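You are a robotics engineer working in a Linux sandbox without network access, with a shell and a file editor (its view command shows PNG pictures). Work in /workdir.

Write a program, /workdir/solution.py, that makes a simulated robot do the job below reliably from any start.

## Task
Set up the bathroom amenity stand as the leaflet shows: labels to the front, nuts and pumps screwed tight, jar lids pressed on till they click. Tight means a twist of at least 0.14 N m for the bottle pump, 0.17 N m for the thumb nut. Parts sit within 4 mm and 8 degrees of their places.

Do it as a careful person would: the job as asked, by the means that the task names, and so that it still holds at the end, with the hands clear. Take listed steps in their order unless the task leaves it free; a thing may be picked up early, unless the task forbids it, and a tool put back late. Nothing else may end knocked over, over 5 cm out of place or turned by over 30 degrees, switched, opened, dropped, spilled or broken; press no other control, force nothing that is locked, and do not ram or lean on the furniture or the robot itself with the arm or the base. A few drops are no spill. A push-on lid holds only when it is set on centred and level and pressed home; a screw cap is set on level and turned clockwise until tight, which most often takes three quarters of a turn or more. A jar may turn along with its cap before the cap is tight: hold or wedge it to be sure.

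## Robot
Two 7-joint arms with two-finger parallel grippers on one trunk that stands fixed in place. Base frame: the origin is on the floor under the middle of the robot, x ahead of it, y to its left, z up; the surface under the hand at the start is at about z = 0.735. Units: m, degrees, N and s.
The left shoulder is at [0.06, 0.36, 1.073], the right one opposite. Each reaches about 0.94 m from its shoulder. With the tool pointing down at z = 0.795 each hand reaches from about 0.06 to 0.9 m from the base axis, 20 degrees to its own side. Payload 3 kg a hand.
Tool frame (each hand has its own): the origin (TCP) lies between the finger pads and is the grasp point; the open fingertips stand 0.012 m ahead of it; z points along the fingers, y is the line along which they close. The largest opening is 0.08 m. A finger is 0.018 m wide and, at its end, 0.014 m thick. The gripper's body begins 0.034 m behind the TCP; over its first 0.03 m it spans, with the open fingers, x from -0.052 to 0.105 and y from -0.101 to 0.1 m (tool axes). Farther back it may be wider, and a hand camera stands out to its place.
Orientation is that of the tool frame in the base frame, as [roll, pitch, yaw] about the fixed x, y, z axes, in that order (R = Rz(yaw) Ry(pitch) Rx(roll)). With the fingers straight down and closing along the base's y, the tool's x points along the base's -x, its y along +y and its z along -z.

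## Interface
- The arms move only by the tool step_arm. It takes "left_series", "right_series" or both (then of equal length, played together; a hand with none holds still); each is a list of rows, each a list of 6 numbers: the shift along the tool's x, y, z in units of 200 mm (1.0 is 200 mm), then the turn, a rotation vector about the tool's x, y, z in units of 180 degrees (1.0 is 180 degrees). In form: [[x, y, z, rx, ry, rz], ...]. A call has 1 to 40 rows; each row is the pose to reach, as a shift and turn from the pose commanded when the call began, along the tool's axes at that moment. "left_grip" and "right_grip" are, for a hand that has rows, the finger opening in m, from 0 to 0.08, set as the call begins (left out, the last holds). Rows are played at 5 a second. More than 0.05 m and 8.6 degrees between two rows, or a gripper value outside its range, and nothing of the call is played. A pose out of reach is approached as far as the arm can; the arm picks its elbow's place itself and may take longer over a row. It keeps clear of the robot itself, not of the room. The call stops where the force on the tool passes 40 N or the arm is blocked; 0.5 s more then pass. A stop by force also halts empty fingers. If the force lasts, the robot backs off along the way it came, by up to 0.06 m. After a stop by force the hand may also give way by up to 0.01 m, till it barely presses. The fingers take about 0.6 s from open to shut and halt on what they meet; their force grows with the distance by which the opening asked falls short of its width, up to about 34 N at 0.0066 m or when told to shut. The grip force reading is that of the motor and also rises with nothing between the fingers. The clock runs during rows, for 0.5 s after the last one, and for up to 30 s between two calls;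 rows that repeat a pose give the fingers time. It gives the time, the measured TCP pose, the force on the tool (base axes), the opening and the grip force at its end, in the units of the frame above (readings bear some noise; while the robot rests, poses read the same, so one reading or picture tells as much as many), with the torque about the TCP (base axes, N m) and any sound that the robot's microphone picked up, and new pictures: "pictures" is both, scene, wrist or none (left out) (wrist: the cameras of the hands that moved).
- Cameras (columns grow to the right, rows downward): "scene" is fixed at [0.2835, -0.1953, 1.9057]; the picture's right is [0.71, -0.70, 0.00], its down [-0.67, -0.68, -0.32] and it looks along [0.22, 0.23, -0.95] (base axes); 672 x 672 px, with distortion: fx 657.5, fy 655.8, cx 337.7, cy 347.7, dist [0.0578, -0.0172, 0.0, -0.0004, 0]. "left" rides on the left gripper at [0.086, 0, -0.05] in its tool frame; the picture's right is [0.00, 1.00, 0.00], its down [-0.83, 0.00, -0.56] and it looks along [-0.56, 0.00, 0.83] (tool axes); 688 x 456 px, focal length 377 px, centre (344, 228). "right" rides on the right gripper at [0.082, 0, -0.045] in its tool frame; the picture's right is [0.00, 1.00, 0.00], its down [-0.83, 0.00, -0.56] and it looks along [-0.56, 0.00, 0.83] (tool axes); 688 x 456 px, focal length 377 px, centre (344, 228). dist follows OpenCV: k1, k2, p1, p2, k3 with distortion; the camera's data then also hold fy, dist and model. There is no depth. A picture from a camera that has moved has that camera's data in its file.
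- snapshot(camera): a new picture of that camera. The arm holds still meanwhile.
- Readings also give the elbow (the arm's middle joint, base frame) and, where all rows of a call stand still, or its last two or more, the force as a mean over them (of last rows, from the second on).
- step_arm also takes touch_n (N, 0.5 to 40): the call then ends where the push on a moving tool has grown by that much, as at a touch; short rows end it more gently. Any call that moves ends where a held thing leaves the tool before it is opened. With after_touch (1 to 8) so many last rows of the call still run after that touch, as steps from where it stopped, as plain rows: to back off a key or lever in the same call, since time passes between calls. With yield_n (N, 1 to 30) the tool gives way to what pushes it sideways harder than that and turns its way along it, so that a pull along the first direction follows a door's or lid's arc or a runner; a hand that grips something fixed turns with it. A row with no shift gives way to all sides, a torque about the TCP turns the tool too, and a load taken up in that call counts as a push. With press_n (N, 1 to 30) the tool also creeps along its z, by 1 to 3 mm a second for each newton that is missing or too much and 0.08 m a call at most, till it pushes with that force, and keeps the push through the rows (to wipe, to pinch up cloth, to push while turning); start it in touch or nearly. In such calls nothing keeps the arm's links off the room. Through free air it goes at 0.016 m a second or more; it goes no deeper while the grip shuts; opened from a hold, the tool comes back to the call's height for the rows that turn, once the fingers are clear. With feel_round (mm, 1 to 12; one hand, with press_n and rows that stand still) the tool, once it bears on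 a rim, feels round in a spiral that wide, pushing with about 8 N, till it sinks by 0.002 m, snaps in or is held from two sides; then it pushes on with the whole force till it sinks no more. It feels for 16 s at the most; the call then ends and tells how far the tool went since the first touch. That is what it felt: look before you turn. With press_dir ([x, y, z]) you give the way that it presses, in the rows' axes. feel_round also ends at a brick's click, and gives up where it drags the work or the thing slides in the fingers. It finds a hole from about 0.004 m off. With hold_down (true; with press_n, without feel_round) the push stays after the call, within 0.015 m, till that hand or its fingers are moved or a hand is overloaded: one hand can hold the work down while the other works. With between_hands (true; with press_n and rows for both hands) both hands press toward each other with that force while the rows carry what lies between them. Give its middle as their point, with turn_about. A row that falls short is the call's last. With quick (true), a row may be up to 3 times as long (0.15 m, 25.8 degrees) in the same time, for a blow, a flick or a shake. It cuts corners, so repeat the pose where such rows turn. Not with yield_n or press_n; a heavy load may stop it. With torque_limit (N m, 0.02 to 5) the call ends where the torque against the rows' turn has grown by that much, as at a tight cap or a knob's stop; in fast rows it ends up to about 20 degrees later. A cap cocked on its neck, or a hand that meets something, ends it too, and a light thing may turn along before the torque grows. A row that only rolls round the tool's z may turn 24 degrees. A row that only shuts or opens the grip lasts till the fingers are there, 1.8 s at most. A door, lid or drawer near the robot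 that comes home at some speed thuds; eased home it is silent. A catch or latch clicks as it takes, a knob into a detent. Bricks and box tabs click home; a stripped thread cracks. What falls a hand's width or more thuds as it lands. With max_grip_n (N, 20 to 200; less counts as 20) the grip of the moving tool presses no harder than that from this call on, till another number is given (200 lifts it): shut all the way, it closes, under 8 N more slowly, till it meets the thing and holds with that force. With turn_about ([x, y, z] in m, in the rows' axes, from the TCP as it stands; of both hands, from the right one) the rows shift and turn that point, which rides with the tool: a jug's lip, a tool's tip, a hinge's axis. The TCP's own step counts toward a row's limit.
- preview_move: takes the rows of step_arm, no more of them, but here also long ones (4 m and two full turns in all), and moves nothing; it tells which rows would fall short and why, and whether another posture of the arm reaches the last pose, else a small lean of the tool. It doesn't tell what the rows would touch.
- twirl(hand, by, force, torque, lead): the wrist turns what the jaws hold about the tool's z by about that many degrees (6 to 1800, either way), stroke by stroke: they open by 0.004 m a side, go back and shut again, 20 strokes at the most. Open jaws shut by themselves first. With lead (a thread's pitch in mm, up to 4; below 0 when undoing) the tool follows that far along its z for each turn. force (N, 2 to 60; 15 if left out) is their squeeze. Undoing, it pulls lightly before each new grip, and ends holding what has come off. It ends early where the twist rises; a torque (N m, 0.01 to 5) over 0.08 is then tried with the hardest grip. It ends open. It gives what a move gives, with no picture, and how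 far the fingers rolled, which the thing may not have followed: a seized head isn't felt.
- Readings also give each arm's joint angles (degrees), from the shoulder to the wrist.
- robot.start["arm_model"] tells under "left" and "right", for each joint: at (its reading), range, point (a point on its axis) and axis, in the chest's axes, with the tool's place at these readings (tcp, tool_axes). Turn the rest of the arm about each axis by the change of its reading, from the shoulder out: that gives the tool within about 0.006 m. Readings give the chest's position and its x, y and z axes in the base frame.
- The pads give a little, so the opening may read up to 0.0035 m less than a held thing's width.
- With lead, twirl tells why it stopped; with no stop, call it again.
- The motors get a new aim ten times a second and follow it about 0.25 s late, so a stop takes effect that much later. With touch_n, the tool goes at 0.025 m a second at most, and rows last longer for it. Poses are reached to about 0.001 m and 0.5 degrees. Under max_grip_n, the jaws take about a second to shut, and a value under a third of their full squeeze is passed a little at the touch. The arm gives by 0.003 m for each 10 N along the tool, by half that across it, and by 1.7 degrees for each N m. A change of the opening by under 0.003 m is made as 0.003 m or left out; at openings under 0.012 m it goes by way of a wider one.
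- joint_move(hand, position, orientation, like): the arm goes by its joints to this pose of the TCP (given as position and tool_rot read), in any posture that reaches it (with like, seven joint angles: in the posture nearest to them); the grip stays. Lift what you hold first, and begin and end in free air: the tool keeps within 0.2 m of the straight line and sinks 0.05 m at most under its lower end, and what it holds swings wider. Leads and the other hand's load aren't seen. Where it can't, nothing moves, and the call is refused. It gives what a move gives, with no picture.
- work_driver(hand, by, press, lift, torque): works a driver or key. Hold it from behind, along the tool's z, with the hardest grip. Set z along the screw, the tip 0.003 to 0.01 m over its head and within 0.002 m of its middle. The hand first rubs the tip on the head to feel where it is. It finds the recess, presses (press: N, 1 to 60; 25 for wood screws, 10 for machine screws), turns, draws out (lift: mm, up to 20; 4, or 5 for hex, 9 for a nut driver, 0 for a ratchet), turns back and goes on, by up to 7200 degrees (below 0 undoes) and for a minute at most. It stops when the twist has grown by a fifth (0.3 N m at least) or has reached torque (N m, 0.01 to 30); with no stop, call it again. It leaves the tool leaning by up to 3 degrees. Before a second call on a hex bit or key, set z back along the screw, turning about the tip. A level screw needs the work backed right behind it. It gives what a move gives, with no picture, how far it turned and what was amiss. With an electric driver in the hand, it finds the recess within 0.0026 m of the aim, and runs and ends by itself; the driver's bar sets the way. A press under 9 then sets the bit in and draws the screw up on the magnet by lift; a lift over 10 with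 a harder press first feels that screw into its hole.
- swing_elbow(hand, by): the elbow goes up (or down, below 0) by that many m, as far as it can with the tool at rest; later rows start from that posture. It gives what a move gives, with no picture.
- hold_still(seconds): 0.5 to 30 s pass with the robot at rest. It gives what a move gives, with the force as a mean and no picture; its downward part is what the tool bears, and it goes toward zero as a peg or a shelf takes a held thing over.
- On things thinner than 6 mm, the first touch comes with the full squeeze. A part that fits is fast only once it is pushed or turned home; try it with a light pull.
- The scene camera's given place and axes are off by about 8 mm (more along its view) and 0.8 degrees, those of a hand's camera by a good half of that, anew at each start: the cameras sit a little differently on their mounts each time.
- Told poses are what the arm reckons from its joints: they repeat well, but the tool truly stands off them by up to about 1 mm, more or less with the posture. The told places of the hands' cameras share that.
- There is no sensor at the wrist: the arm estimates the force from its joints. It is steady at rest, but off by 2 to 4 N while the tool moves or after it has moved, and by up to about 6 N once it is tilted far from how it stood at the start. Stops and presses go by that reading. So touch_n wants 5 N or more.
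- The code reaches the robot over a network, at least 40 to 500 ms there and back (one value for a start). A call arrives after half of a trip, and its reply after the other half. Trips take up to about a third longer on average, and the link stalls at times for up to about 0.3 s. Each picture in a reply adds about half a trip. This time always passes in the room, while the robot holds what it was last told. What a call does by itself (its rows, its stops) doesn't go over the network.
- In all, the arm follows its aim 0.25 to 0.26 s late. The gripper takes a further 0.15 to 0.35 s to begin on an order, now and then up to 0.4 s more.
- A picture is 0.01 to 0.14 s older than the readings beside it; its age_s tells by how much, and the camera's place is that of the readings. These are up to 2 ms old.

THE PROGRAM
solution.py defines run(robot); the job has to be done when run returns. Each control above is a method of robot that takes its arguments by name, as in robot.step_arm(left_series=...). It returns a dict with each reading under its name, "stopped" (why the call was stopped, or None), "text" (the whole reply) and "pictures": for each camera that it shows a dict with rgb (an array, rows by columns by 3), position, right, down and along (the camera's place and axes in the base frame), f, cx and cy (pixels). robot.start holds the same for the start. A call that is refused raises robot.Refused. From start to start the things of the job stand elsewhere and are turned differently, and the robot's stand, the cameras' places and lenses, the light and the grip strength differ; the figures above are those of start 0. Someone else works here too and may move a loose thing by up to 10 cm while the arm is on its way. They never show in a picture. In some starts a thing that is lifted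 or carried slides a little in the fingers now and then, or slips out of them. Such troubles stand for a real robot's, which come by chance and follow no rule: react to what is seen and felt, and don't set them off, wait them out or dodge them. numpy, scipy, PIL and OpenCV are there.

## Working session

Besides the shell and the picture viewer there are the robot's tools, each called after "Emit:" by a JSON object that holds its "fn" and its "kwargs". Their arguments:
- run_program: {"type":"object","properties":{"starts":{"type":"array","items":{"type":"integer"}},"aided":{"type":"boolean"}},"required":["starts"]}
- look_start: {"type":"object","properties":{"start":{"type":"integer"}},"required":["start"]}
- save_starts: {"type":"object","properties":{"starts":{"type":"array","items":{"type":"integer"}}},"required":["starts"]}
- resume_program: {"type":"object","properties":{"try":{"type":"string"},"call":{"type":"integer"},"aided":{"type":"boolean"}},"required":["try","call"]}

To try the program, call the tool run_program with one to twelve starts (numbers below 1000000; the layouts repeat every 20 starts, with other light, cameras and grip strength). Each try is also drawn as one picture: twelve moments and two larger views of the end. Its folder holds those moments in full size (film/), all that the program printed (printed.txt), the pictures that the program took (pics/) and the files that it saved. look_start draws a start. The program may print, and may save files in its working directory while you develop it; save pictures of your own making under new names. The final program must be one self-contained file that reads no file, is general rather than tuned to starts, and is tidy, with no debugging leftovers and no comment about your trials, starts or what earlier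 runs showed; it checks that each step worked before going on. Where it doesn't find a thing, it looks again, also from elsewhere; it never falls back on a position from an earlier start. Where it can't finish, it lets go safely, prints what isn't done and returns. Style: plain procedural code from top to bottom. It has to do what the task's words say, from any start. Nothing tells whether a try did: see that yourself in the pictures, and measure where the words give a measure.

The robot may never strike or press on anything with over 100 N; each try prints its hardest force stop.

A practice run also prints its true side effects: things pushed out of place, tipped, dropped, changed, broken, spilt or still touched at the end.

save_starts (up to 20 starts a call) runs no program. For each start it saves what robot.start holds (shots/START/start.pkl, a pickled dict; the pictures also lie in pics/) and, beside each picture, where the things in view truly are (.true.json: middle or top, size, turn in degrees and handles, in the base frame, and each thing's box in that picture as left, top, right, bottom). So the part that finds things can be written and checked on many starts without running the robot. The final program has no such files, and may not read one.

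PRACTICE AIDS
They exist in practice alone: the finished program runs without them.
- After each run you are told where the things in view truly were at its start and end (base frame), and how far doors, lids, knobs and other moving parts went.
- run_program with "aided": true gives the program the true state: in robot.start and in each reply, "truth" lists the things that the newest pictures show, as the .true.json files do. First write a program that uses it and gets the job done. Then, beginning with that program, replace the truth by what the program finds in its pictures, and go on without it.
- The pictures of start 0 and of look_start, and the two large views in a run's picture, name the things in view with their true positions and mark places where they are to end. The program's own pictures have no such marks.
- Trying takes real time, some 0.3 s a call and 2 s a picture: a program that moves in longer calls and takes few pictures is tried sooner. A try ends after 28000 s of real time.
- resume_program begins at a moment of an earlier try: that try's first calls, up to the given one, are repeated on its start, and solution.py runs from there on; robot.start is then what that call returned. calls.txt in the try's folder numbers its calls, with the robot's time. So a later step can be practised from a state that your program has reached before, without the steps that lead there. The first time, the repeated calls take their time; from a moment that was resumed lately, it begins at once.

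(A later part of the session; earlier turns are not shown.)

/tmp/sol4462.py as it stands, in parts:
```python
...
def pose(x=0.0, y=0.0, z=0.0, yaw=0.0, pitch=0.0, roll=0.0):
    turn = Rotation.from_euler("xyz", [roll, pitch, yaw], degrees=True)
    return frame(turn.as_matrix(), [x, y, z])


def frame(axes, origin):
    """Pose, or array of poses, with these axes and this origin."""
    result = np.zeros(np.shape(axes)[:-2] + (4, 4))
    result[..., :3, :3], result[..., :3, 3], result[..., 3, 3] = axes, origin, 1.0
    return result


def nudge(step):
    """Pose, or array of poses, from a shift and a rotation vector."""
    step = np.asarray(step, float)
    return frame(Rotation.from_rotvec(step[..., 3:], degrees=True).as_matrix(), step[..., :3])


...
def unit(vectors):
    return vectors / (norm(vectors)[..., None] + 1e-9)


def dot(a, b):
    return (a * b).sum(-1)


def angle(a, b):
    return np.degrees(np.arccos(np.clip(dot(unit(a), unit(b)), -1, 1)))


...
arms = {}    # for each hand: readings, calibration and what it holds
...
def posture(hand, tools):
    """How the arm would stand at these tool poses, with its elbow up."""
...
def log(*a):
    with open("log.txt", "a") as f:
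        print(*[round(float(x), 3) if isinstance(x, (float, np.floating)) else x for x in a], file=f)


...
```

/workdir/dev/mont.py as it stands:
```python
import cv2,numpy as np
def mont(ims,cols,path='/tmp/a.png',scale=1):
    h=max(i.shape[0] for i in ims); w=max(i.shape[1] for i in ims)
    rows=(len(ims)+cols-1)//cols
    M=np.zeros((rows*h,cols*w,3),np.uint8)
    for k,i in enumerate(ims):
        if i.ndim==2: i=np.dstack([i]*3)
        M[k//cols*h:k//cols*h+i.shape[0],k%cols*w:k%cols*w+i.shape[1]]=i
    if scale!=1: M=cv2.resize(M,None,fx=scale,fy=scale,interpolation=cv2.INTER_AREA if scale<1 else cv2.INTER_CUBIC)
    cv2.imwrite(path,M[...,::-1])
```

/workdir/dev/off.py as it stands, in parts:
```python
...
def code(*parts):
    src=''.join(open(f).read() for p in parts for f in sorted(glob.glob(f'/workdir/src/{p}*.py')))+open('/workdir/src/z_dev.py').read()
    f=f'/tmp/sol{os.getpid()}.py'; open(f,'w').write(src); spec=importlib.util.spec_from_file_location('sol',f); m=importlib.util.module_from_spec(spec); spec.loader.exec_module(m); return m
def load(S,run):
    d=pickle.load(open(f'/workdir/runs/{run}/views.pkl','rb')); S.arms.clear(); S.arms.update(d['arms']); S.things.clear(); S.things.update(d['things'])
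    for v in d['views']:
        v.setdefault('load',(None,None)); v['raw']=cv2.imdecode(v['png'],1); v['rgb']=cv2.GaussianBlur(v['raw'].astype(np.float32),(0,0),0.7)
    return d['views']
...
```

```bash
cd /workdir; ls runs runs/010_start114 | head -70; grep -n -E "stroke|start thread|=====" runs/010_start114/log.txt | cut -c1-120 | head -90
```

```text
runs:
002_start0
003_start14
004_start14
005_start14
006_start14
007_start14
007_start34
007_start54
008_start100
008_start102
008_start105
008_start106
008_start107
008_start108
008_start110
008_start111
008_start113
008_start115
008_start117
008_start119
009_start101
009_start103
009_start108
009_start116
010_start100
010_start101
010_start105
010_start111
010_start114
011_start101
011_start114
011_start121
011_start134

runs/010_start114:
calls.txt
film
film.png
log.txt
pics
post.txt
printed.txt
solution.py
state_00.pkl
state_01.pkl
state_02.pkl
state_03.pkl
state_04.pkl
state_05.pkl
state_06.pkl
state_07.pkl
views.pkl
85:===== shampoo bottle 185.7
117:===== shower gel bottle 219.2
161:===== body lotion bottle 274.2
187:===== locking bar 313.4
222:===== left thumb nut 381.6
240:start thread 128
254:stroke left thumb nut 241.7 4.166 [0.28, -0.12, -0.12]
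259:stroke left thumb nut 242.7 3.492 [-0.14, -0.07, -0.15]
264:stroke left thumb nut 243.9 2.815 [0.06, 0.11, -0.11]
269:stroke left thumb nut 245.0 2.134 [0.07, -0.32, -0.2]
274:stroke left thumb nut 246.5 1.449 [0.04, -0.05, -0.14]
279:stroke left thumb nut 247.2 0.763 [0.2, -0.31, -0.08]
284:stroke left thumb nut 237.3 0.103 [0.04, 0.04, -0.09]
289:stroke left thumb nut 236.8 -0.446 [-0.12, -0.22, -0.12]
294:stroke left thumb nut 74.8 -0.462 [-0.09, -0.3, 0.11]
299:stroke left thumb nut 2.7 -0.462 [0.02, -0.18, -0.04]
304:stroke left thumb nut 38.9 -0.468 [-0.22, -0.24, 0.02]
309:stroke left thumb nut 40.8 -0.473 [-0.01, 0.0, -0.15]
314:stroke left thumb nut 78.8 -0.481 [0.03, -0.27, -0.18]
322:===== right thumb nut 547.5
356:start thread 184
371:stroke right thumb nut 256.3 3.61 [0.07, -0.33, -0.11]
376:stroke right thumb nut 256.7 2.897 [0.19, -0.24, -0.06]
381:stroke right thumb nut 256.2 2.186 [0.12, -0.1, -0.28]
386:stroke right thumb nut 256.4 1.473 [0.21, -0.13, -0.16]
391:stroke right thumb nut 257.0 0.759 [-0.1, -0.26, -0.04]
396:stroke right thumb nut 257.3 0.045 [-0.11, -0.2, -0.23]
401:stroke right thumb nut 257.2 -0.494 [0.03, 0.07, -0.18]
406:stroke right thumb nut 255.8 -0.5 [0.01, -0.18, -0.09]
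411:stroke right thumb nut 255.4 -0.5 [-0.01, 0.12, 0.03]
416:stroke right thumb nut 255.7 -0.5 [0.09, -0.26, -0.03]
421:stroke right thumb nut 255.4 -0.5 [0.08, -0.35, -0.17]
426:stroke right thumb nut 255.5 -0.5 [-0.07, -0.15, 0.01]
434:===== shampoo pump 750.8
456:start thread 80
470:stroke shampoo pump 170.4 -0.473 [-0.04, -0.22, -0.14]
475:stroke shampoo pump 170.7 -0.499 [-0.01, -0.4, -0.1]
480:stroke shampoo pump 171.0 -0.5 [0.0, -0.23, -0.07]
485:stroke shampoo pump 171.5 -0.5 [0.0, -0.05, 0.0]
490:stroke shampoo pump 171.7 -0.5 [0.08, 0.05, -0.2]
558:===== shower gel pump 987.6
602:start thread 184
617:stroke shower gel pump 164.8 5.606 [0.16, -0.21, -0.03]
622:stroke shower gel pump 164.2 4.237 [0.01, -0.33, -0.08]
627:stroke shower gel pump 164.0 2.871 [0.1, -0.42, -0.09]
632:stroke shower gel pump 164.8 1.497 [0.22, -0.27, -0.08]
637:stroke shower gel pump 164.1 0.13 [-0.19, -0.31, 0.15]
642:stroke shower gel pump 47.6 -0.037 [0.09, -0.26, -0.22]
647:stroke shower gel pump 5.9 -0.052 [-0.05, -0.12, -0.14]
652:stroke shower gel pump 8.9 -0.074 [0.07, -0.08, -0.23]
```

```bash
cd /workdir; grep -h ELBOW runs/011_*/log.txt | grep "ELBOW 1" | cut -c1-200 | head -30; python3 -c "
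import pickle
s=pickle.load(open('shots/14/start.pkl','rb'))
for h in ('left','right'):
    print(h,{k:v for k,v in s['arm_model'][h].items()})
"; cat dev/t_post.py dev/t_leaf.py
```

```text
ELBOW 1 l [28. 36. 12. 89. -8. 56. 42.] -> [36. 35.  1. 89. -0. 56. 37.] model 37 dz 0.002 dt 1.7 [ 0.  -0.1  0.1  0.1 -0.   0. ]  
ELBOW 1 l [ 28.  56.  16.  55. -14.  71. -58.] -> [ 36.  55.   2.  55.  -1.  70. -63.] model -64 dz 0.002 dt 1.7 [-0.4  0.1 -0.5  0.1 -0.1 -0.1]  
ELBOW 1 l [  26.   45.   15.   78.  -24.   40. -149.] -> [  38.   44.   -1.   79.   -8.   38. -157.] model -158 dz 0.004 dt 1.8 [ 0.2  0.1 -0.1 -0.   0.1  0. ]  
ELBOW 1 l [ 52.  58. -28.  65.  26.  63.  24.] -> [35. 54.  0. 66.  0. 60. 35.] model 35 dz 0.011 dt 1.9 [-0.2 -0.5 -0.5  0.   0.   0. ]  
ELBOW 1 l [ 22. -10. -14. 147.  -3.  43. -30.] -> [  9.  -9.  -2. 147.  -0.  43. -33.] model -33 dz 0.0 dt 1.8 [ 0.1  0.2 -0.1  0.1  0.1 -0. ]  
ELBOW 1 l [  5.  53.  15.  54. -12.  74. -63.] -> [ 12.  52.   1.  54.  -1.  73. -67.] model -68 dz 0.003 dt 1.8 [ 0.1  0.  -0.   0.  -0.  -0. ]  
ELBOW 1 l [ 46.  52. -17.  59.  -1.  60.  57.] -> [ 40.  51.  -7.  59. -11.  61.  61.] model 62 dz 0.002 dt 1.6 [ 0.5 -0.3  0.4 -0.  -0.   0. ]  
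ELBOW 1 l [ 21. -33. -20. 151. -13.  62.  11.] -> [  2. -32.  -2. 151.  -1.  61.   1.] model 1 dz 0.005 dt 1.7 [-0.   0.1 -0.2 -0.   0.   0. ]  
ELBOW 1 r [-14.  21.  16. 113.  -8.  47. -94.] -> [ -1.  21.   1. 113.  -0.  47. -99.] model 99 dz 0.002 dt 1.7 [ 0.1 -0.1 -0.   0.1 -0.   0.1]  
ELBOW 1 r [  -2.   37.   13.   88.   -9.   56. -146.] -> [   7.   36.    2.   88.   -1.   56. -151.] model 152 dz 0.001 dt 1.6 [-0.1 -0.3  0.3  0.1 -0.   0.1]  
ELBOW 1 r [  10.   39.   12.   84.   -9.   58. -176.] -> [  16.   38.    4.   84.   -3.   58. -179.] model 181 dz 0.002 dt 1.6 [-0.  -0.5 -0.2  0.1  0.1  0.1]  
ELBOW 1 r [ 44.  38. -32. 103.  26.  47.   0.] -> [ 20.  33.  -5. 104.   3.  44.  14.] model -16 dz 0.014 dt 1.9 [ 0.3 -0.4 -0.1 -0.1 -0.1  0. ]  
ELBOW 1 r [  9. -11. -15. 148.  -4.  43.  18.] -> [ -5. -11.  -0. 148.  -0.  43.  15.] model -15 dz 0.001 dt 1.8 [-0.2 -0.3  0.1  0.   0.1 -0. ]  
ELBOW 1 r [-14.  -1. -18. 137.  -0.  44. -51.] -> [-14.  -1. -18. 137.  -0.  44. -51.] model 52 dz 0.0 dt 1.8 [-0.   0.1 -0.1 -0.  -0.   0.1]  
ELBOW 1 r [ 19.  26. -30. 103.  15.  55.  63.] -> [ -5.  23.  -2. 103.   0.  54.  73.] model -73 dz 0.006 dt 2.2 [-0.1  0.1  0.   0.1 -0.1  0. ]  
ELBOW 1 l [-17.  20.  52. 125. -23.  45.  51.] -> [ 28.  12.   7. 126.  -2.  42.  36.] model 35 dz 0.011 dt 2.1 [0.5 0.1 0.4 0.  0.2 0. ]  
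ELBOW 1 l [ 14.  30.  23. 102. -14.  52. -78.] -> [ 32.  28.   2. 102.  -1.  50. -85.] model -86 dz 0.005 dt 1.4 [-0.1 -0.3  0.1  0.   0.1 -0.1]  
ELBOW 1 l [  22.   37.   13.   87.  -10.   57. -161.] -> [  31.   36.    3.   87.   -2.   57. -166.] model -167 dz 0.002 dt 1.1 [-0.2  0.3  0.2  0.   0.   0.1]  
ELBOW 1 l [ 62.  34. -31. 109.  25.  44.  17.] -> [ 36.  29.  -3. 110.   3.  41.  31.] model 33 dz 0.012 dt 1.5 [ 0.2  0.1 -0.1 -0.  -0.  -0. ]  
ELBOW 1 l [ 26. -29. -39. 160. -25.  46. -52.] -> [-13. -24.   4. 161.   2.  43. -72.] model -70 dz 0.015 dt 2.0 [ 0.1  0.2 -0.   0.1 -0.2  0.1]  
ELBOW 1 l [ -5.  22.  12. 105.  -6.  53.  69.] -> [  4.  22.   2. 106.  -1.  53.  66.] model 66 dz 0.001 dt 1.2 [0.4 0.  0.  0.1 0.1 0.1]  
ELBOW 1 l [-15.   7.  15. 127.  -2.  46. -78.] -> [ -6.   7.   6. 127.  -1.  46. -80.] model -80 dz 0.0 dt 1.2 [ 0.1 -0.1 -0.1  0.   0.  -0. ]  
ELBOW 1 l [  15.   49.   11.   64.  -26.   56. -125.] -> [  30.   49.  -12.   64.   -6.   54. -134.] model -131 dz 0.0 dt 1.5 [ 0.4 -0.1 -0.4  0.2 -0.1  0.1]  
ELBOW 1 l [ 25. -34. -23. 150. -15.  62.  12.] -> [  2. -31.  -2. 150.  -1.  61.   1.] model 0 dz 0.008 dt 1.4 [ 0.1 -0.1 -0.  -0.   0.1  0.1]  
ELBOW 1 r [  -4.   11.   18.  129.   -5.   41. -103.] -> [  12.   10.    1.  129.   -0.   41. -107.] model 107 dz 0.0 dt 1.3 [-0.3 -0.1  0.  -0.   0.   0. ]  
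ELBOW 1 r [  11.   26.   12.  106.   -7.   50. -154.] -> [  20.   25.    1.  106.   -1.   49. -158.] model 158 dz 0.001 dt 1.2 [-0.1 -0.2  0.2  0.1  0.   0. ]  
ELBOW 1 r [ 54.  27. -26. 117.  18.  39.  15.] -> [ 30.  25.  -2. 118.   1.  38.  26.] model -28 dz 0.007 dt 1.5 [-0.   0.1 -0.2 -0.1  0.1 -0.2]  
ELBOW 1 r [ 12. -31. -42. 160. -27.  48. -26.] -> [-21. -24.  -6. 161.  -4.  43. -44.] model 47 dz 0.019 dt 1.8 [-0.4  0.3 -0.   0.3 -0.2 -0.1]  
ELBOW 1 r [ -14.   42.   15.   73.  -11.   66. -138.] -> [  -4.   41.    0.   74.   -0.   65. -143.] model 143 dz 0.003 dt 1.3 [-0.1 -0.1  0.   0.   0.   0. ]  
ELBOW 1 r [ 18.  13. -30. 117.  29.  63.  52.] -> [-20.  11.  10. 118.  20.  60.  58.] model -61 dz 0.002 dt 2.0 [-0.   0.2 -0.3 -0.  -0.1  0. ]  
left {'at': [15.02, -2.05, 6.3, 125.59, 0.25, 56.45, 21.05], 'range': [[-164.0, 164.0], [-99.0, 99.0], [-164.0, 164.0], [6.0, 174.0], [-164.0, 164.0], [-33.0, 179.0], [-209.0, 119.0]], 'point': [[0.06, 0.36, 0.0], [0.06, 0.36, 0.0], [0.0491, 0.3629, 0.3158], [0.1259, 0.3329, 0.3187], [0.4667, 0.2006, 0.1752], [0.4667, 0.2006, 0.1752], [0.5488, 0.1688, 0.0682]], 'axis': [[0.0, 0.0, -1.0], [0.2591, 0.9659, 0.0], [0.0345, -0.0093, -0.9994], [0.3635, 0.9316, 0.0039], [-0.7771, 0.3009, 0.5528], [0.3612, 0.9325, 0.0003], [0.0, -0.0003, 1.0]], 'slides': [False, False, False, False, False, False, False], 'tcp': [0.5488, 0.1689, -0.0318], 'tool_axes': [[-1.0, 0.0022, 0.0], [0.0022, 1.0, 0.0003], [0.0, 0.0003, -1.0]]}
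right {'at': [4.6, -8.2, 3.22, 130.39, 0.53, 57.75, 7.49], 'range': [[-164.0, 164.0], [-99.0, 99.0], [-164.0, 164.0], [6.0, 174.0], [-164.0, 164.0], [-33.0, 179.0], [-209.0, 119.0]], 'point': [[0.06, -0.36, 0.0], [0.06, -0.36, 0.0], [0.0151, -0.3636, 0.3128], [0.096, -0.3525, 0.3245], [0.4616, -0.3036, 0.1897], [0.4616, -0.3036, 0.1897], [0.5489, -0.2921, 0.0827]], 'axis': [[0.0, 0.0, 1.0], [-0.0802, 0.9968, 0.0], [-0.1422, -0.0114, 0.9898], [-0.1354, 0.9908, -0.008], [0.8389, 0.1104, -0.533], [-0.1306, 0.9914, -0.0002], [0.0008, -0.0001, -1.0]], 'slides': [False, False, False, False, False, False, False], 'tcp': [0.549, -0.2921, -0.0173], 'tool_axes': [[-1.0, -0.0002, -0.0008], [-0.0002, 1.0, -0.0001], [0.0008, -0.0001, -1.0]]}
from off import *
from scipy.spatial.transform import Rotation as R
S=code('a','b'); np.set_printoptions(precision=0,suppress=True,linewidth=200)
def fk(M,q):
    T=np.eye(4); P=[];A=[]
    for p,a,at,x in zip(M['point'],M['axis'],M['at'],q):
        p=np.array(p)*1e3; a=np.array(a); P.append(S.moved(T,p[None])[0]); A.append(T[:3,:3]@a)
        T=T@S.pose(*p)@S.nudge(np.r_[0,0,0,a*(x-at)])@S.pose(*-p)
    return np.array(P)+[0,0,1072.9],np.array(A)
rows=[]
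for run in sys.argv[1:]:
  for d in glob.glob(f'/workdir/runs/{run}*'):
    st=pickle.load(open(f'/workdir/shots/{int(d.split("start")[1])%20}/start.pkl','rb'))
    for l in open(d+'/post.txt'):
        w=l.split(); h=w[0]; x=np.array(w[1:],float); T=np.vstack([x[:12].reshape(3,4),[0,0,0,1]]); q=x[12:19]; M=st['arm_model'][h]
        S.arms[h]=dict(stand=np.eye(4),shoulder=np.array([0,0,1072.9])+1e3*np.array(M['point'][0]))
        P,A=fk(M,q); p=S.posture(h,T); a6=A[5]*np.sign(A[5]@p['side']); fore=A[4]*np.sign(A[4]@p['forearm'])
        wr=P[5]+a6*((p['wrist']-P[5])@a6)
        rows.append([S.angle(T[:3,2],-S.UP),p['span'],p['fold'],p['twist'],S.angle(a6,p['side']),S.angle(fore,p['forearm']),S.norm(wr-p['wrist']),q[6]*(1 if h=='left' else -1)-p['roll'],q[5]-p['fold'],h=='left'])
rows=np.array(rows); print('lean span fold twist | side fore wrist droll dfold left',len(rows))
for name,m in (('lean<10',rows[:,0]<10),('10-30',(rows[:,0]>10)&(rows[:,0]<30)),('>30',rows[:,0]>30),('span>680',rows[:,1]>680)):
    if m.any(): print(name,m.sum(),'median',np.median(abs(rows[m,4:9]),0),'max',abs(rows[m,4:9]).max(0))
print(rows[np.argsort(-rows[:,4])[:6]])
from off import *
S=code('a','b','c','d'); 
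ims=[]
for r in ('011_start134','010_start105'):
    V=load(S,r)[:23]; W0=S.WALLS[3]
    sc=[]
    for v in V[1:]:
        P=np.array([[240,y,20.] for y in range(-200,201,40)]); sp=S.pixels(v,S.moved(S.inv(S.camera_pose(v)),P)); sc.append(S.in_picture(v,sp).sum())
    print(sc)
    for i in np.argsort(sc)[::-1][:3]: ims.append(V[1+i]['raw'])
im=np.vstack([np.hstack([cv2.resize(i,None,fx=.62,fy=.62) for i in ims[k:k+3]]) for k in (0,3)]); cv2.imwrite('/tmp/a.png',im[...,::-1])
```

```bash
cd /workdir; sed -n 285,292p runs/010_start114/calls.txt | cut -c1-300; sed -n 284,321p runs/010_start114/log.txt | cut -c1-260; cat runs/010_start114/printed.txt | tail -5; grep -h -i "moment" runs/006_start14/log.txt | head -5 | cut -c1-200; ls runs/006_start14
```

```text
285 746.9 s step_arm
286 750.8 s step_arm
287 754.3 s step_arm
288 757.6 s step_arm
289 764.8 s step_arm
290 767.9 s step_arm
291 769.5 s step_arm
292 773.5 s step_arm
stroke left thumb nut 237.3 0.103 [0.04, 0.04, -0.09]
  c178 l t499.9 n1 w32  [ 46.1 157.  120.4] [-0. -0. -1.] W 32.2 F [-1.1, -0.9, 0.0] q [-36, 84, 84, 103, -85, 83, -209] model 40 111  ['hardest press of base, trunk or arm so far: 57 N']
  c179 l t502.7 n11 wNone  [ 45.2 156.8 120.4] [ 0. -0. -1.] W 32.2 F [-0.2, -1.5, 1.3] q [-35, 76, 79, 103, -78, 76, 28] model 40 -11  ['hardest press of base, trunk or arm so far: 57 N']
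  c180 l t504.0 n1 w0  [ 45.7 157.4 120.4] [ 0.  0. -1.] W 23.0 F [-0.6, -2.0, 1.2] q [-35, 76, 79, 103, -78, 76, 28] model 40 -11  ['hardest press of base, trunk or arm so far: 57 N']
  c181 l t507.5 n12 wNone {'torque_limit': 0.38} [ 45.4 157.4 120. ] [ 0. -0. -1.] W 22.1 F [-3.2, -1.1, 2.9] q [-37, 85, 86, 103, -86, 84, -209] model 40 111  ['left hand out of reach, approached as far as the arm can: row 12 (row 12: joint 7 at its end (1 is
stroke left thumb nut 236.8 -0.446 [-0.12, -0.22, -0.12]
  c182 l t508.5 n1 w32  [ 45.5 157.5 120. ] [ 0. -0. -1.] W 32.1 F [-2.4, -1.6, 2.3] q [-37, 85, 86, 103, -86, 84, -209] model 40 111  ['hardest press of base, trunk or arm so far: 57 N']
  c183 l t511.3 n11 wNone  [ 45.7 157.2 119. ] [ 0. -0. -1.] W 32.1 F [-0.4, -0.1, 2.3] q [-35, 72, 76, 103, -75, 73, 27] model 40 -12  ['hardest press of base, trunk or arm so far: 57 N']
  c184 l t512.9 n1 w0  [ 45.8 157.1 119.2] [ 0. -0. -1.] W 23.2 F [-0.5, -1.0, 2.9] q [-35, 72, 76, 103, -75, 73, 27] model 40 -12  ['hardest press of base, trunk or arm so far: 57 N']
  c185 l t514.6 n12 wNone {'torque_limit': 0.38} [ 45.3 157.3 119.7] [-0. -0. -1.] W 22.6 F [-2.0, 1.6, 0.3] q [-36, 76, 79, 103, -78, 77, -48] model 40 -87 stopped in row 4 (left hand): the torque grew by the amount asked; the commanded pose is now the measur
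stroke left thumb nut 74.8 -0.462 [-0.09, -0.3, 0.11]
  c186 l t515.6 n1 w32  [ 45.3 157.3 119.7] [-0. -0. -1.] W 32.4 F [-2.2, 0.8, 0.1] q [-36, 76, 79, 103, -78, 77, -48] model 40 -88  ['hardest press of base, trunk or arm so far: 57 N']
  c187 l t517.0 n4 wNone  [ 45.1 157.  119.6] [ 0. -0. -1.] W 32.4 F [1.2, 0.1, 1.7] q [-35, 72, 76, 103, -75, 73, 26] model 40 -12  ['hardest press of base, trunk or arm so far: 57 N']
  c188 l t518.6 n1 w0  [ 45.5 157.7 119.6] [-0. -0. -1.] W 23.4 F [2.2, 0.8, 1.1] q [-35, 72, 76, 103, -75, 73, 26] model 40 -13  ['hardest press of base, trunk or arm so far: 57 N']
  c189 l t519.5 n33 wNone {'torque_limit': 0.25} [ 45.3 158.  119.7] [ 0. -0. -1.] W 23.5 F [0.2, 0.5, 0.7] q [-34, 71, 76, 103, -74, 72, 23] model 40 -16 stopped in row 2 (left hand): the torque grew by the amount asked; the commanded pose is now the measured
stroke left thumb nut 2.7 -0.462 [0.02, -0.18, -0.04]
  c190 l t521.0 n1 w32  [ 45.3 158.  119.7] [ 0. -0. -1.] W 32.4 F [-0.6, -0.6, 0.8] q [-35, 71, 76, 103, -74, 72, 23] model 40 -16  ['hardest press of base, trunk or arm so far: 57 N']
  c191 l t521.7 n1 wNone  [ 45.4 158.  119.7] [ 0. -0. -1.] W 32.4 F [-1.5, -1.2, 1.7] q [-34, 71, 76, 103, -74, 72, 26] model 40 -13  ['hardest press of base, trunk or arm so far: 57 N']
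  c192 l t523.1 n1 w0  [ 45.4 158.  119.7] [ 0. -0. -1.] W 23.4 F [-1.9, -1.3, 1.5] q [-34, 71, 76, 103, -74, 72, 26] model 40 -13  ['hardest press of base, trunk or arm so far: 57 N']
  c193 l t525.4 n33 wNone {'torque_limit': 0.25} [ 45.2 158.7 119.6] [ 0.  0. -1.] W 23.3 F [-0.8, 0.0, 0.6] q [-35, 74, 78, 103, -76, 75, -13] model 40 -52 stopped in row 7 (left hand): the torque grew by the amount asked; the commanded pose is now the measur
stroke left thumb nut 38.9 -0.468 [-0.22, -0.24, 0.02]
  c194 l t526.8 n1 w32  [ 45.1 158.5 119.7] [ 0.  0. -1.] W 32.2 F [-0.6, -0.9, 0.9] q [-35, 74, 78, 103, -76, 75, -13] model 40 -52  ['hardest press of base, trunk or arm so far: 57 N']
  c195 l t527.8 n2 wNone  [ 45.3 157.5 120.3] [ 0.  0. -1.] W 32.2 F [0.6, 0.1, 1.8] q [-34, 71, 76, 103, -74, 72, 25] model 40 -13  ['hardest press of base, trunk or arm so far: 57 N']
  c196 l t529.4 n1 w0  [ 45.5 157.7 119.9] [ 0.  0. -1.] W 23.4 F [-0.7, -0.6, 2.1] q [-34, 71, 76, 103, -74, 72, 25] model 40 -13  ['hardest press of base, trunk or arm so far: 57 N']
  c197 l t531.4 n33 wNone {'torque_limit': 0.25} [ 45.4 158.7 119.9] [-0.  0. -1.] W 23.4 F [0.2, 0.1, 1.6] q [-35, 73, 77, 103, -76, 74, -16] model 40 -55 stopped in row 6 (left hand): the torque grew by the amount asked; the commanded pose is now the measure
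stroke left thumb nut 40.8 -0.473 [-0.01, 0.0, -0.15]
  c198 l t532.5 n1 w32  [ 45.5 158.7 120. ] [-0.  0. -1.] W 32.3 F [0.3, -0.8, 1.5] q [-35, 73, 77, 103, -76, 74, -16] model 40 -55  ['hardest press of base, trunk or arm so far: 57 N']
  c199 l t533.5 n2 wNone  [ 45.7 159.  119.8] [-0.  0. -1.] W 32.3 F [-0.6, -0.7, 1.4] q [-34, 71, 76, 103, -74, 72, 25] model 40 -14  ['hardest press of base, trunk or arm so far: 57 N']
  c200 l t534.9 n1 w0  [ 45.3 158.2 119.6] [-0.  0. -1.] W 23.4 F [-1.1, -0.6, 1.2] q [-34, 71, 76, 103, -74, 72, 25] model 40 -14  ['hardest press of base, trunk or arm so far: 57 N']
  c201 l t538.6 n33 wNone {'torque_limit': 0.25} [ 46.1 158.6 120. ] [-0.  0. -1.] W 22.9 F [-2.5, -0.4, 1.7] q [-35, 75, 78, 103, -77, 76, -54] model 40 -93 stopped in row 12 (left hand): the torque grew by the amount asked; the commanded pose is now the meas
stroke left thumb nut 78.8 -0.481 [0.03, -0.27, -0.18]
  c202 l t539.9 n1 w32  [ 46.1 158.6 120. ] [-0. -0. -1.] W 31.9 F [-1.8, -1.4, 1.3] q [-35, 75, 78, 103, -77, 76, -54] model 40 -93  ['hardest press of base, trunk or arm so far: 57 N']
  c203 l t541.2 n4 wNone  [ 46.6 158.7 119.6] [ 0. -0. -1.] W 31.9 F [0.2, -2.7, 0.5] q [-34, 71, 76, 103, -74, 72, 25] model 40 -14  ['hardest press of base, trunk or arm so far: 57 N']
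  c204 l t542.4 n1 w0  [ 45.6 157.8 119.5] [ 0. -0. -1.] W 23.5 F [-0.7, -3.3, 2.0] q [-34, 71, 76, 103, -74, 72, 24] model 40 -14  ['hardest press of base, trunk or arm so far: 57 N']
  c205 l t543.7 n8 wNone  [ 46.1 159.2 157.9] [ 0.  0. -1.] W 11.7 F [-1.0, 0.2, -1.6] q [-36, 69, 79, 103, -72, 75, 24] model 44 -14 stopped in row 4 (left hand): the held thing left the tool; the commanded pose is now the measured one ['hardest press of base
  c206 l t547.5 n16 w80  [  8.3 126.1 262.6] [ 0. -0. -1.] W 79.8 F [0.0, 0.4, 1.7] q [-36, 52, 83, 106, -54, 75, 103] model 55 70  ['hardest press of base, trunk or arm so far: 57 N']
located left thumb nut 0.996 True 2 [ 45.16 158.45 105.13   0.    -0.     9.71] views [57, 58]
offset left thumb nut 1.455 -0.875 0.004
gave up shampoo bottle the shampoo bottle can't be brought into its place
gave up shampoo pump the shampoo pump can't be brought into its place
gave up shower gel pump the shower gel pump can't be brought into its place
Stopped: the shower gel pump can't be brought into its place
Not done: shampoo bottle, shampoo pump, shower gel pump, body lotion pump, sign, blue jar, pink jar, blue jar's lid, pink jar's lid, right mug, left mug, soap dish, soap
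calls.txt
film
film.png
log.txt
pics
pics.pkl
printed.txt
solution.py
```

```bash
cd /workdir; rm src/y_exp.py; cat > dev/t_elbow.py <<'E'
from off import *
import re
S=code('a','b'); np.set_printoptions(precision=1,suppress=True,linewidth=200)
def fk(M,q):
    T=np.eye(4)
    for p,a,at,x in zip(M['point'],M['axis'],M['at'],q):
        p=np.array(p)*1e3; T=T@S.pose(*p)@S.nudge(np.r_[0,0,0,np.array(a)*(x-at)])@S.pose(*-p)
    return S.pose(z=1072.9)@T@S.frame(np.array(M['tool_axes']).T,np.array(M['tcp'])*1e3)
st=pickle.load(open('/workdir/shots/14/start.pkl','rb')); out=[]; w=[]
for f in glob.glob('/workdir/runs/011*/log.txt'):
    for l in open(f):
        if l.startswith('ELBOW 1'):
            h={'l':'left','r':'right'}[l.split()[2]]; a,b=[np.array(x.split(),float) for x in re.findall(r'\[([^\]]*)\]',l)[:2]]; M=st['arm_model'][h]
            d=fk(M,(a+b)/2)[:3,3]-(fk(M,a)+fk(M,b))[:3,3]/2; out.append([abs(a[2]-b[2]),*d,S.angle(fk(M,(a+b)/2)[:3,2],fk(M,a)[:3,2])])
out=np.array(out); print(out[np.argsort(-out[:,0])[:8]])
rng=np.random.default_rng(0)
for h in('left','right'):
    M=st['arm_model'][h]; S.arms[h]=dict(stand=np.eye(4),shoulder=np.array([0,0,1072.9])+1e3*np.array(M['point'][0]))
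    for _ in range(6):
        q=[rng.uniform(-30,30),rng.uniform(20,60),0,rng.uniform(60,110),rng.uniform(-70,70),rng.uniform(40,110),rng.uniform(-100,100)]; T=fk(M,q); p=S.posture(h,T)
        level=S.unit(np.cross(S.UP,p['forearm'])); wr=np.degrees(np.arctan2(S.dot(np.cross(level,p['side']),p['forearm']),S.dot(level,p['side'])))
        print(h,np.array([q[4],wr,q[5],p['fold'],q[6],p['roll']]))
E
python3 dev/t_elbow.py
```

```text
[[ 45.   -5.2   2.5 -16.8   2.1]
 [ 43.    1.3   1.1  11.4   1. ]
 [ 40.   -1.6  -0.   -6.9   0.8]
 [ 36.    0.7  -1.3   9.2   1.2]
 [ 28.   -3.    3.7 -10.3   1.3]
 [ 28.   -2.3   5.4 -12.    1.4]
 [ 28.   -2.   -0.4  -7.8   1. ]
 [ 27.   -4.   -3.2 -10.5   1.7]]
left [-67.7  67.8  96.9  96.8  82.6  81.2]
left [ 60.9 -61.4  97.1  96.7 -99.5 -91.6]
left [-45.4  46.1 100.4 100.2   8.3   3. ]
left [-52.6  52.4  86.9  86.7  29.4  27.1]
left [ 67.3 -66.4  88.   87.5  30.1  39. ]
left [ 31.  -30.4  76.8  76.6 -38.  -35.7]
right [-19.9 -17.9  80.   79.6 -35.6  41.5]
right [ 54.6  51.9  55.9  55.5  24.6 -29.1]
right [-36.5 -37.1 101.4 100.8 -88.3  97.2]
right [ 41.5  39.5  56.1  55.9 -89.6  86.3]
right [ 11.2  11.   60.9  60.8  34.4 -34.9]
right [-55.2 -54.   84.   83.4  85.4 -78. ]
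```

```bash
cd /workdir; grep -n -i -E "twirl|twist|torque" runs/006_start14/log.txt | cut -c1-420 | head -30; grep -n twirl runs/006_start14/solution.py
```

```text
69:    ['stops so far: 1, the hardest at 41 N', 'fingers rolled: 1013.0', 'strokes: 8', 'stopped: the twist at the wrist rose to the torque asked for'] [0.24, 0.01, -0.12]
103:    ['stops so far: 1, the hardest at 41 N', 'fingers rolled: 1040.0', 'strokes: 8', 'stopped: the twist at the wrist rose to the torque asked for'] [0.1, 0.09, -0.11]
154:    ["left joints allow a turn about the tool's z of: [250.0, -130.0]", 'stops so far: 1, the hardest at 41 N', 'stopped in row 6 (left hand): the torque grew by the amount asked; the commanded pose is now the measured one'] [0.04, 0.15, -0.19]
185:    ["left joints allow a turn about the tool's z of: [200.0, -170.0]", 'stops so far: 1, the hardest at 41 N', 'stopped in row 8 (left hand): the torque grew by the amount asked; the commanded pose is now the measured one'] [-0.06, 0.04, -0.01]
62:            S['r']=r=robot.twirl(hand='left',by=1440,force=15,torque=tq,lead=1.0); T(r,'left'); log(pose('left')[0],r['left_tool_rot'],r['time_s'],r['left_gripper_width'])
72:            S['r']=r=robot.twirl(hand='left',by=1080,force=15,torque=0.2,lead=2.0); T(r,'left'); log(pose('left')[0],r['left_tool_rot'],r['time_s'],r['left_gripper_width'])
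```

```bash
cd /workdir; sed -n 434,500p runs/010_start114/log.txt | sed -e "s/\['hardest press[^]]*\]//" -e 's/ q \[[^]]*\] model [-0-9]* [-0-9]*//' | cut -c1-175 | grep -v -E "^  c[0-9]* l t[0-9.]* n1 w(40|0) "; sed -n 652,660p runs/010_start114/log.txt | sed -e "s/\['hardest press[^]]*\]//" -e 's/ q \[[^]]*\] model [-0-9]* [-0-9]*//' | cut -c1-215
```

```text
===== shampoo pump 750.8
  c287 l t754.3 n13 w80  [ 95.8 385.1 257.9] [ 0.  0. -1.] W 80.0 F [-1.2, 0.4, 1.9]  
  c288 l t757.6 n13 w80  [135.2 337.  255.5] [ 0.    0.01 -1.  ] W 80.0 F [-1.8, -0.9, 1.9]  
located shampoo pump 0.868 True 2 [143.91 384.9   89.78   0.    -0.     8.2 ] views [71, 72]
offset shampoo pump 294.978 -17.221 0.005
plan shampoo pump left final 0.935 grip [   0.     0.    17.5   -0.    -0.  -135. ] 30 48 48 to [ 45.  107.  116.5   0.    0.    0. ]
  c289 l t764.8 n18 w48  [141.2 370.4 196.7] [-0.   -0.01 -1.  ] W 47.3 F [0.2, -1.5, 1.0]  
  c290 l t767.9 n13 w48  [143.5 384.5 166.8] [ 0.  0. -1.] W 47.3 F [-1.8, -0.3, 1.9]  
before grasp shampoo pump 0.726 0.792 [-0.1  -0.03 -1.46] [ 0.25  0.34 -0.14] view 73
  c291 l t769.5 n4 wNone  [144.6 385.4 149.6] [ 0.  0. -1.] W 47.3 F [-0.9, -0.2, 1.0]  
  c292 l t773.5 n17 wNone {'touch_n': 9} [143.7 385.3 107.4] [ 0.  0. -1.] W 47.3 F [-0.4, -1.4, 1.7]  
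  c294 l t777.9 n11 wNone  [144.  384.9 192. ] [-0.  0. -1.] W 28.5 F [-0.1, 0.6, -0.5]  
  c295 l t781.0 n12 wNone  [ 44.2 107.3 238.7] [ 0. -0. -1.] W 28.5 F [-1.5, -0.1, 1.2]  
in hand shampoo pump 0.856 0.856 [-0.35 -0.15 -0.13  0.1  -0.55 -0.05] view 74
stand seen [-0.31  0.57  0.21 -0.02  0.02 -0.26] 165 0.167
base shampoo bottle 0.095 0.331 [ 1.6   1.37 -0.01]
  c296 l t783.0 n6 wNone  [ 45.8 108.  214.1] [ 0.01  0.   -1.  ] W 28.5 F [-0.8, -1.0, 0.3]  
  c297 l t785.8 n11 wNone {'touch_n': 7} [ 45.5 108.1 202.8] [ 0.01  0.   -1.  ] W 28.5 F [-0.1, 1.4, 1.6]  
  c298 l t789.9 n18 wNone {'touch_n': 8} [ 46.1 107.4 141.9] [ 0.01  0.01 -1.  ] W 28.5 F [-1.3, -0.9, 3.5]  
  c299 l t793.2 n13 wNone {'touch_n': 7} [ 45.2 106.9 128.9] [ 0.01  0.01 -1.  ] W 28.5 F [-0.2, 0.9, 2.3]  
lowered shampoo pump -5.153
start thread 80
  c300 l t796.2 n11 wNone {'torque_limit': 0.45} [ 45.2 107.3 127.4] [ 0.01 -0.01 -1.  ] W 28.5 F [-2.0, -1.5, 1.0]  
  c301 l t797.4 n1 w48  [ 45.2 107.4 127.4] [ 0.01 -0.01 -1.  ] W 47.5 F [-2.0, -0.5, 0.7]  
  c302 l t799.5 n8 wNone  [ 45.1 106.7 187.8] [ 0.01 -0.01 -1.  ] W 47.5 F [-1.8, 0.0, 0.3]  
  c303 l t803.9 n18 w80  [ 69.3 150.  276.5] [-0.  0. -1.] W 79.5 F [-1.5, -1.4, -0.1]  
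located shampoo pump 0.702 True 2 [ 44.92 107.3  105.92  -0.01   0.   -84.58] views [75, 76]
offset shampoo pump 0.313 -1.078 0.006
  c304 l t808.8 n19 w48  [ 48.6 112.9 194.1] [-0. -0. -1.] W 47.5 F [-1.7, -0.4, 2.8]  
  c305 l t810.3 n5 w48  [ 44.9 107.5 180.9] [-0. -0. -1.] W 47.5 F [-2.3, -0.3, 0.8]  
before grasp shampoo pump 0.578 0.793 [ 0.07 -0.08  0.03] [ 0.41 -0.16 -0.22] view 77
  c306 l t811.9 n4 wNone  [ 45.7 107.1 162.5] [ 0.  0. -1.] W 47.5 F [-1.1, -0.9, 1.6]  
  c307 l t815.6 n16 wNone {'touch_n': 9} [ 45.2 107.3 120.6] [ 0.  0. -1.] W 47.5 F [-1.7, -0.7, 1.1]  
  c309 l t819.4 n8 wNone {'torque_limit': 0.38} [ 45.4 107.  121.1] [-0. -0. -1.] W 29.1 F [-2.1, -0.7, 3.9]  
stroke shampoo pump 170.4 -0.473 [-0.04, -0.22, -0.14]
  c311 l t822.8 n8 wNone  [ 45.1 107.  120.6] [-0.  0. -1.] W 40.1 F [1.4, 0.2, 2.4]  
  c313 l t826.3 n8 wNone {'torque_limit': 0.38} [ 45.  107.2 120.6] [ 0. -0. -1.] W 28.9 F [-2.0, -1.8, 2.0]  
stroke shampoo pump 170.7 -0.499 [-0.01, -0.4, -0.1]
  c315 l t829.5 n8 wNone  [ 45.2 107.5 120.3] [ 0. -0. -1.] W 39.9 F [-0.2, -1.1, 1.5]  
  c317 l t833.1 n8 wNone {'torque_limit': 0.38} [ 45.1 107.5 120.2] [ 0. -0. -1.] W 29.3 F [-1.5, -1.3, 0.8]  
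stroke shampoo pump 171.0 -0.5 [0.0, -0.23, -0.07]
  c319 l t836.3 n8 wNone  [ 45.1 107.2 120.2] [-0. -0. -1.] W 40.3 F [-0.8, -0.8, -0.5]  
  c321 l t839.8 n8 wNone {'torque_limit': 0.38} [ 45.2 107.6 120.1] [-0. -0. -1.] W 29.5 F [-0.8, -0.4, -0.9]  
stroke shampoo pump 171.5 -0.5 [0.0, -0.05, 0.0]
  c323 l t843.0 n8 wNone  [ 45.  107.6 120.7] [-0. -0. -1.] W 40.5 F [-0.8, -1.0, -0.2]  
  c325 l t847.0 n8 wNone {'torque_limit': 0.38} [ 44.7 107.3 120.4] [ 0. -0. -1.] W 29.1 F [-0.1, -0.7, 1.1]  
stroke shampoo pump 171.7 -0.5 [0.08, 0.05, -0.2]
  c327 l t850.1 n8 wNone  [ 45.  107.5 120.4] [-0. -0. -1.] W 40.1 F [-0.6, -1.0, 0.4]  
  c329 l t853.9 n8 wNone  [ 44.4 107.2 180.7] [-0. -0. -1.] W 28.9 F [-1.3, 0.3, -0.2]  
  c330 l t858.0 n17 w80  [ 36.3 155.5 273.6] [ 0. -0. -1.] W 79.6 F [-1.2, -0.1, 0.6]  
  c331 l t863.6 n15 w80  [ 94.7 106.8 273.6] [-0.01  0.01 -1.  ] W 79.6 F [-2.1, -0.9, 0.6]  
located shampoo pump 0.403 False 3 [ 44.16 127.55  33.99 -67.88 -70.17 -67.88] views [78, 79, 80]
  c332 l t868.4 n8 w80  [-55.9 314.5 226.7] [ 0. -0. -1.] W 79.6 F [-0.9, 0.2, 0.9]  
  c333 l t871.4 n12 w80  [-144.   501.6  227.4] [ 0.  0. -1.] W 79.6 F [-1.7, -1.1, -1.7]  
  c334 l t876.1 n19 w80  [109.2 370.5 228. ] [-0. -0. -1.] W 79.6 F [-1.1, -2.1, 0.0]  
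stroke shower gel pump 8.9 -0.074 [0.07, -0.08, -0.23]
  c448 l t1121.1 n1 w40  [ 44.5  41.5 121.3] [ 0. -0. -1.] W 40.3 F [-0.3, -1.1, 0.0]  
  c449 l t1123.3 n8 wNone  [ 44.7  42.  173.1] [ 0.01  0.   -1.  ] W 40.4 F [-1.4, 0.4, -22.4]  
  c450 l t1127.3 n17 w80  [ -0.9  57.5 274.2] [-0.    0.03 -1.  ] W 80.0 F [0.5, -2.6, -24.9]  
  c451 l t1133.8 n19 w80  [ 87.   43.  273.7] [ 0.   -0.06 -1.  ] W 80.0 F [-0.8, -0.7, -24.5]  
  c452 l t1135.4 n5 w80  [ 92.7  41.9 272.9] [-0.01 -0.   -1.  ] W 80.0 F [-1.0, 0.0, -22.0]  
located shower gel pump 0.247 False 3 [ -61.57   77.4    98.86   12.96   21.88 -117.63] views [115, 116, 117]
  c453 l t1139.9 n9 w80  [-42.3 290.2 235.3] [ 0.01  0.   -1.  ] W 80.0 F [-0.8, -0.8, -22.0]  
TROUBLE shower gel pump the left hand didn't arrive: None
```

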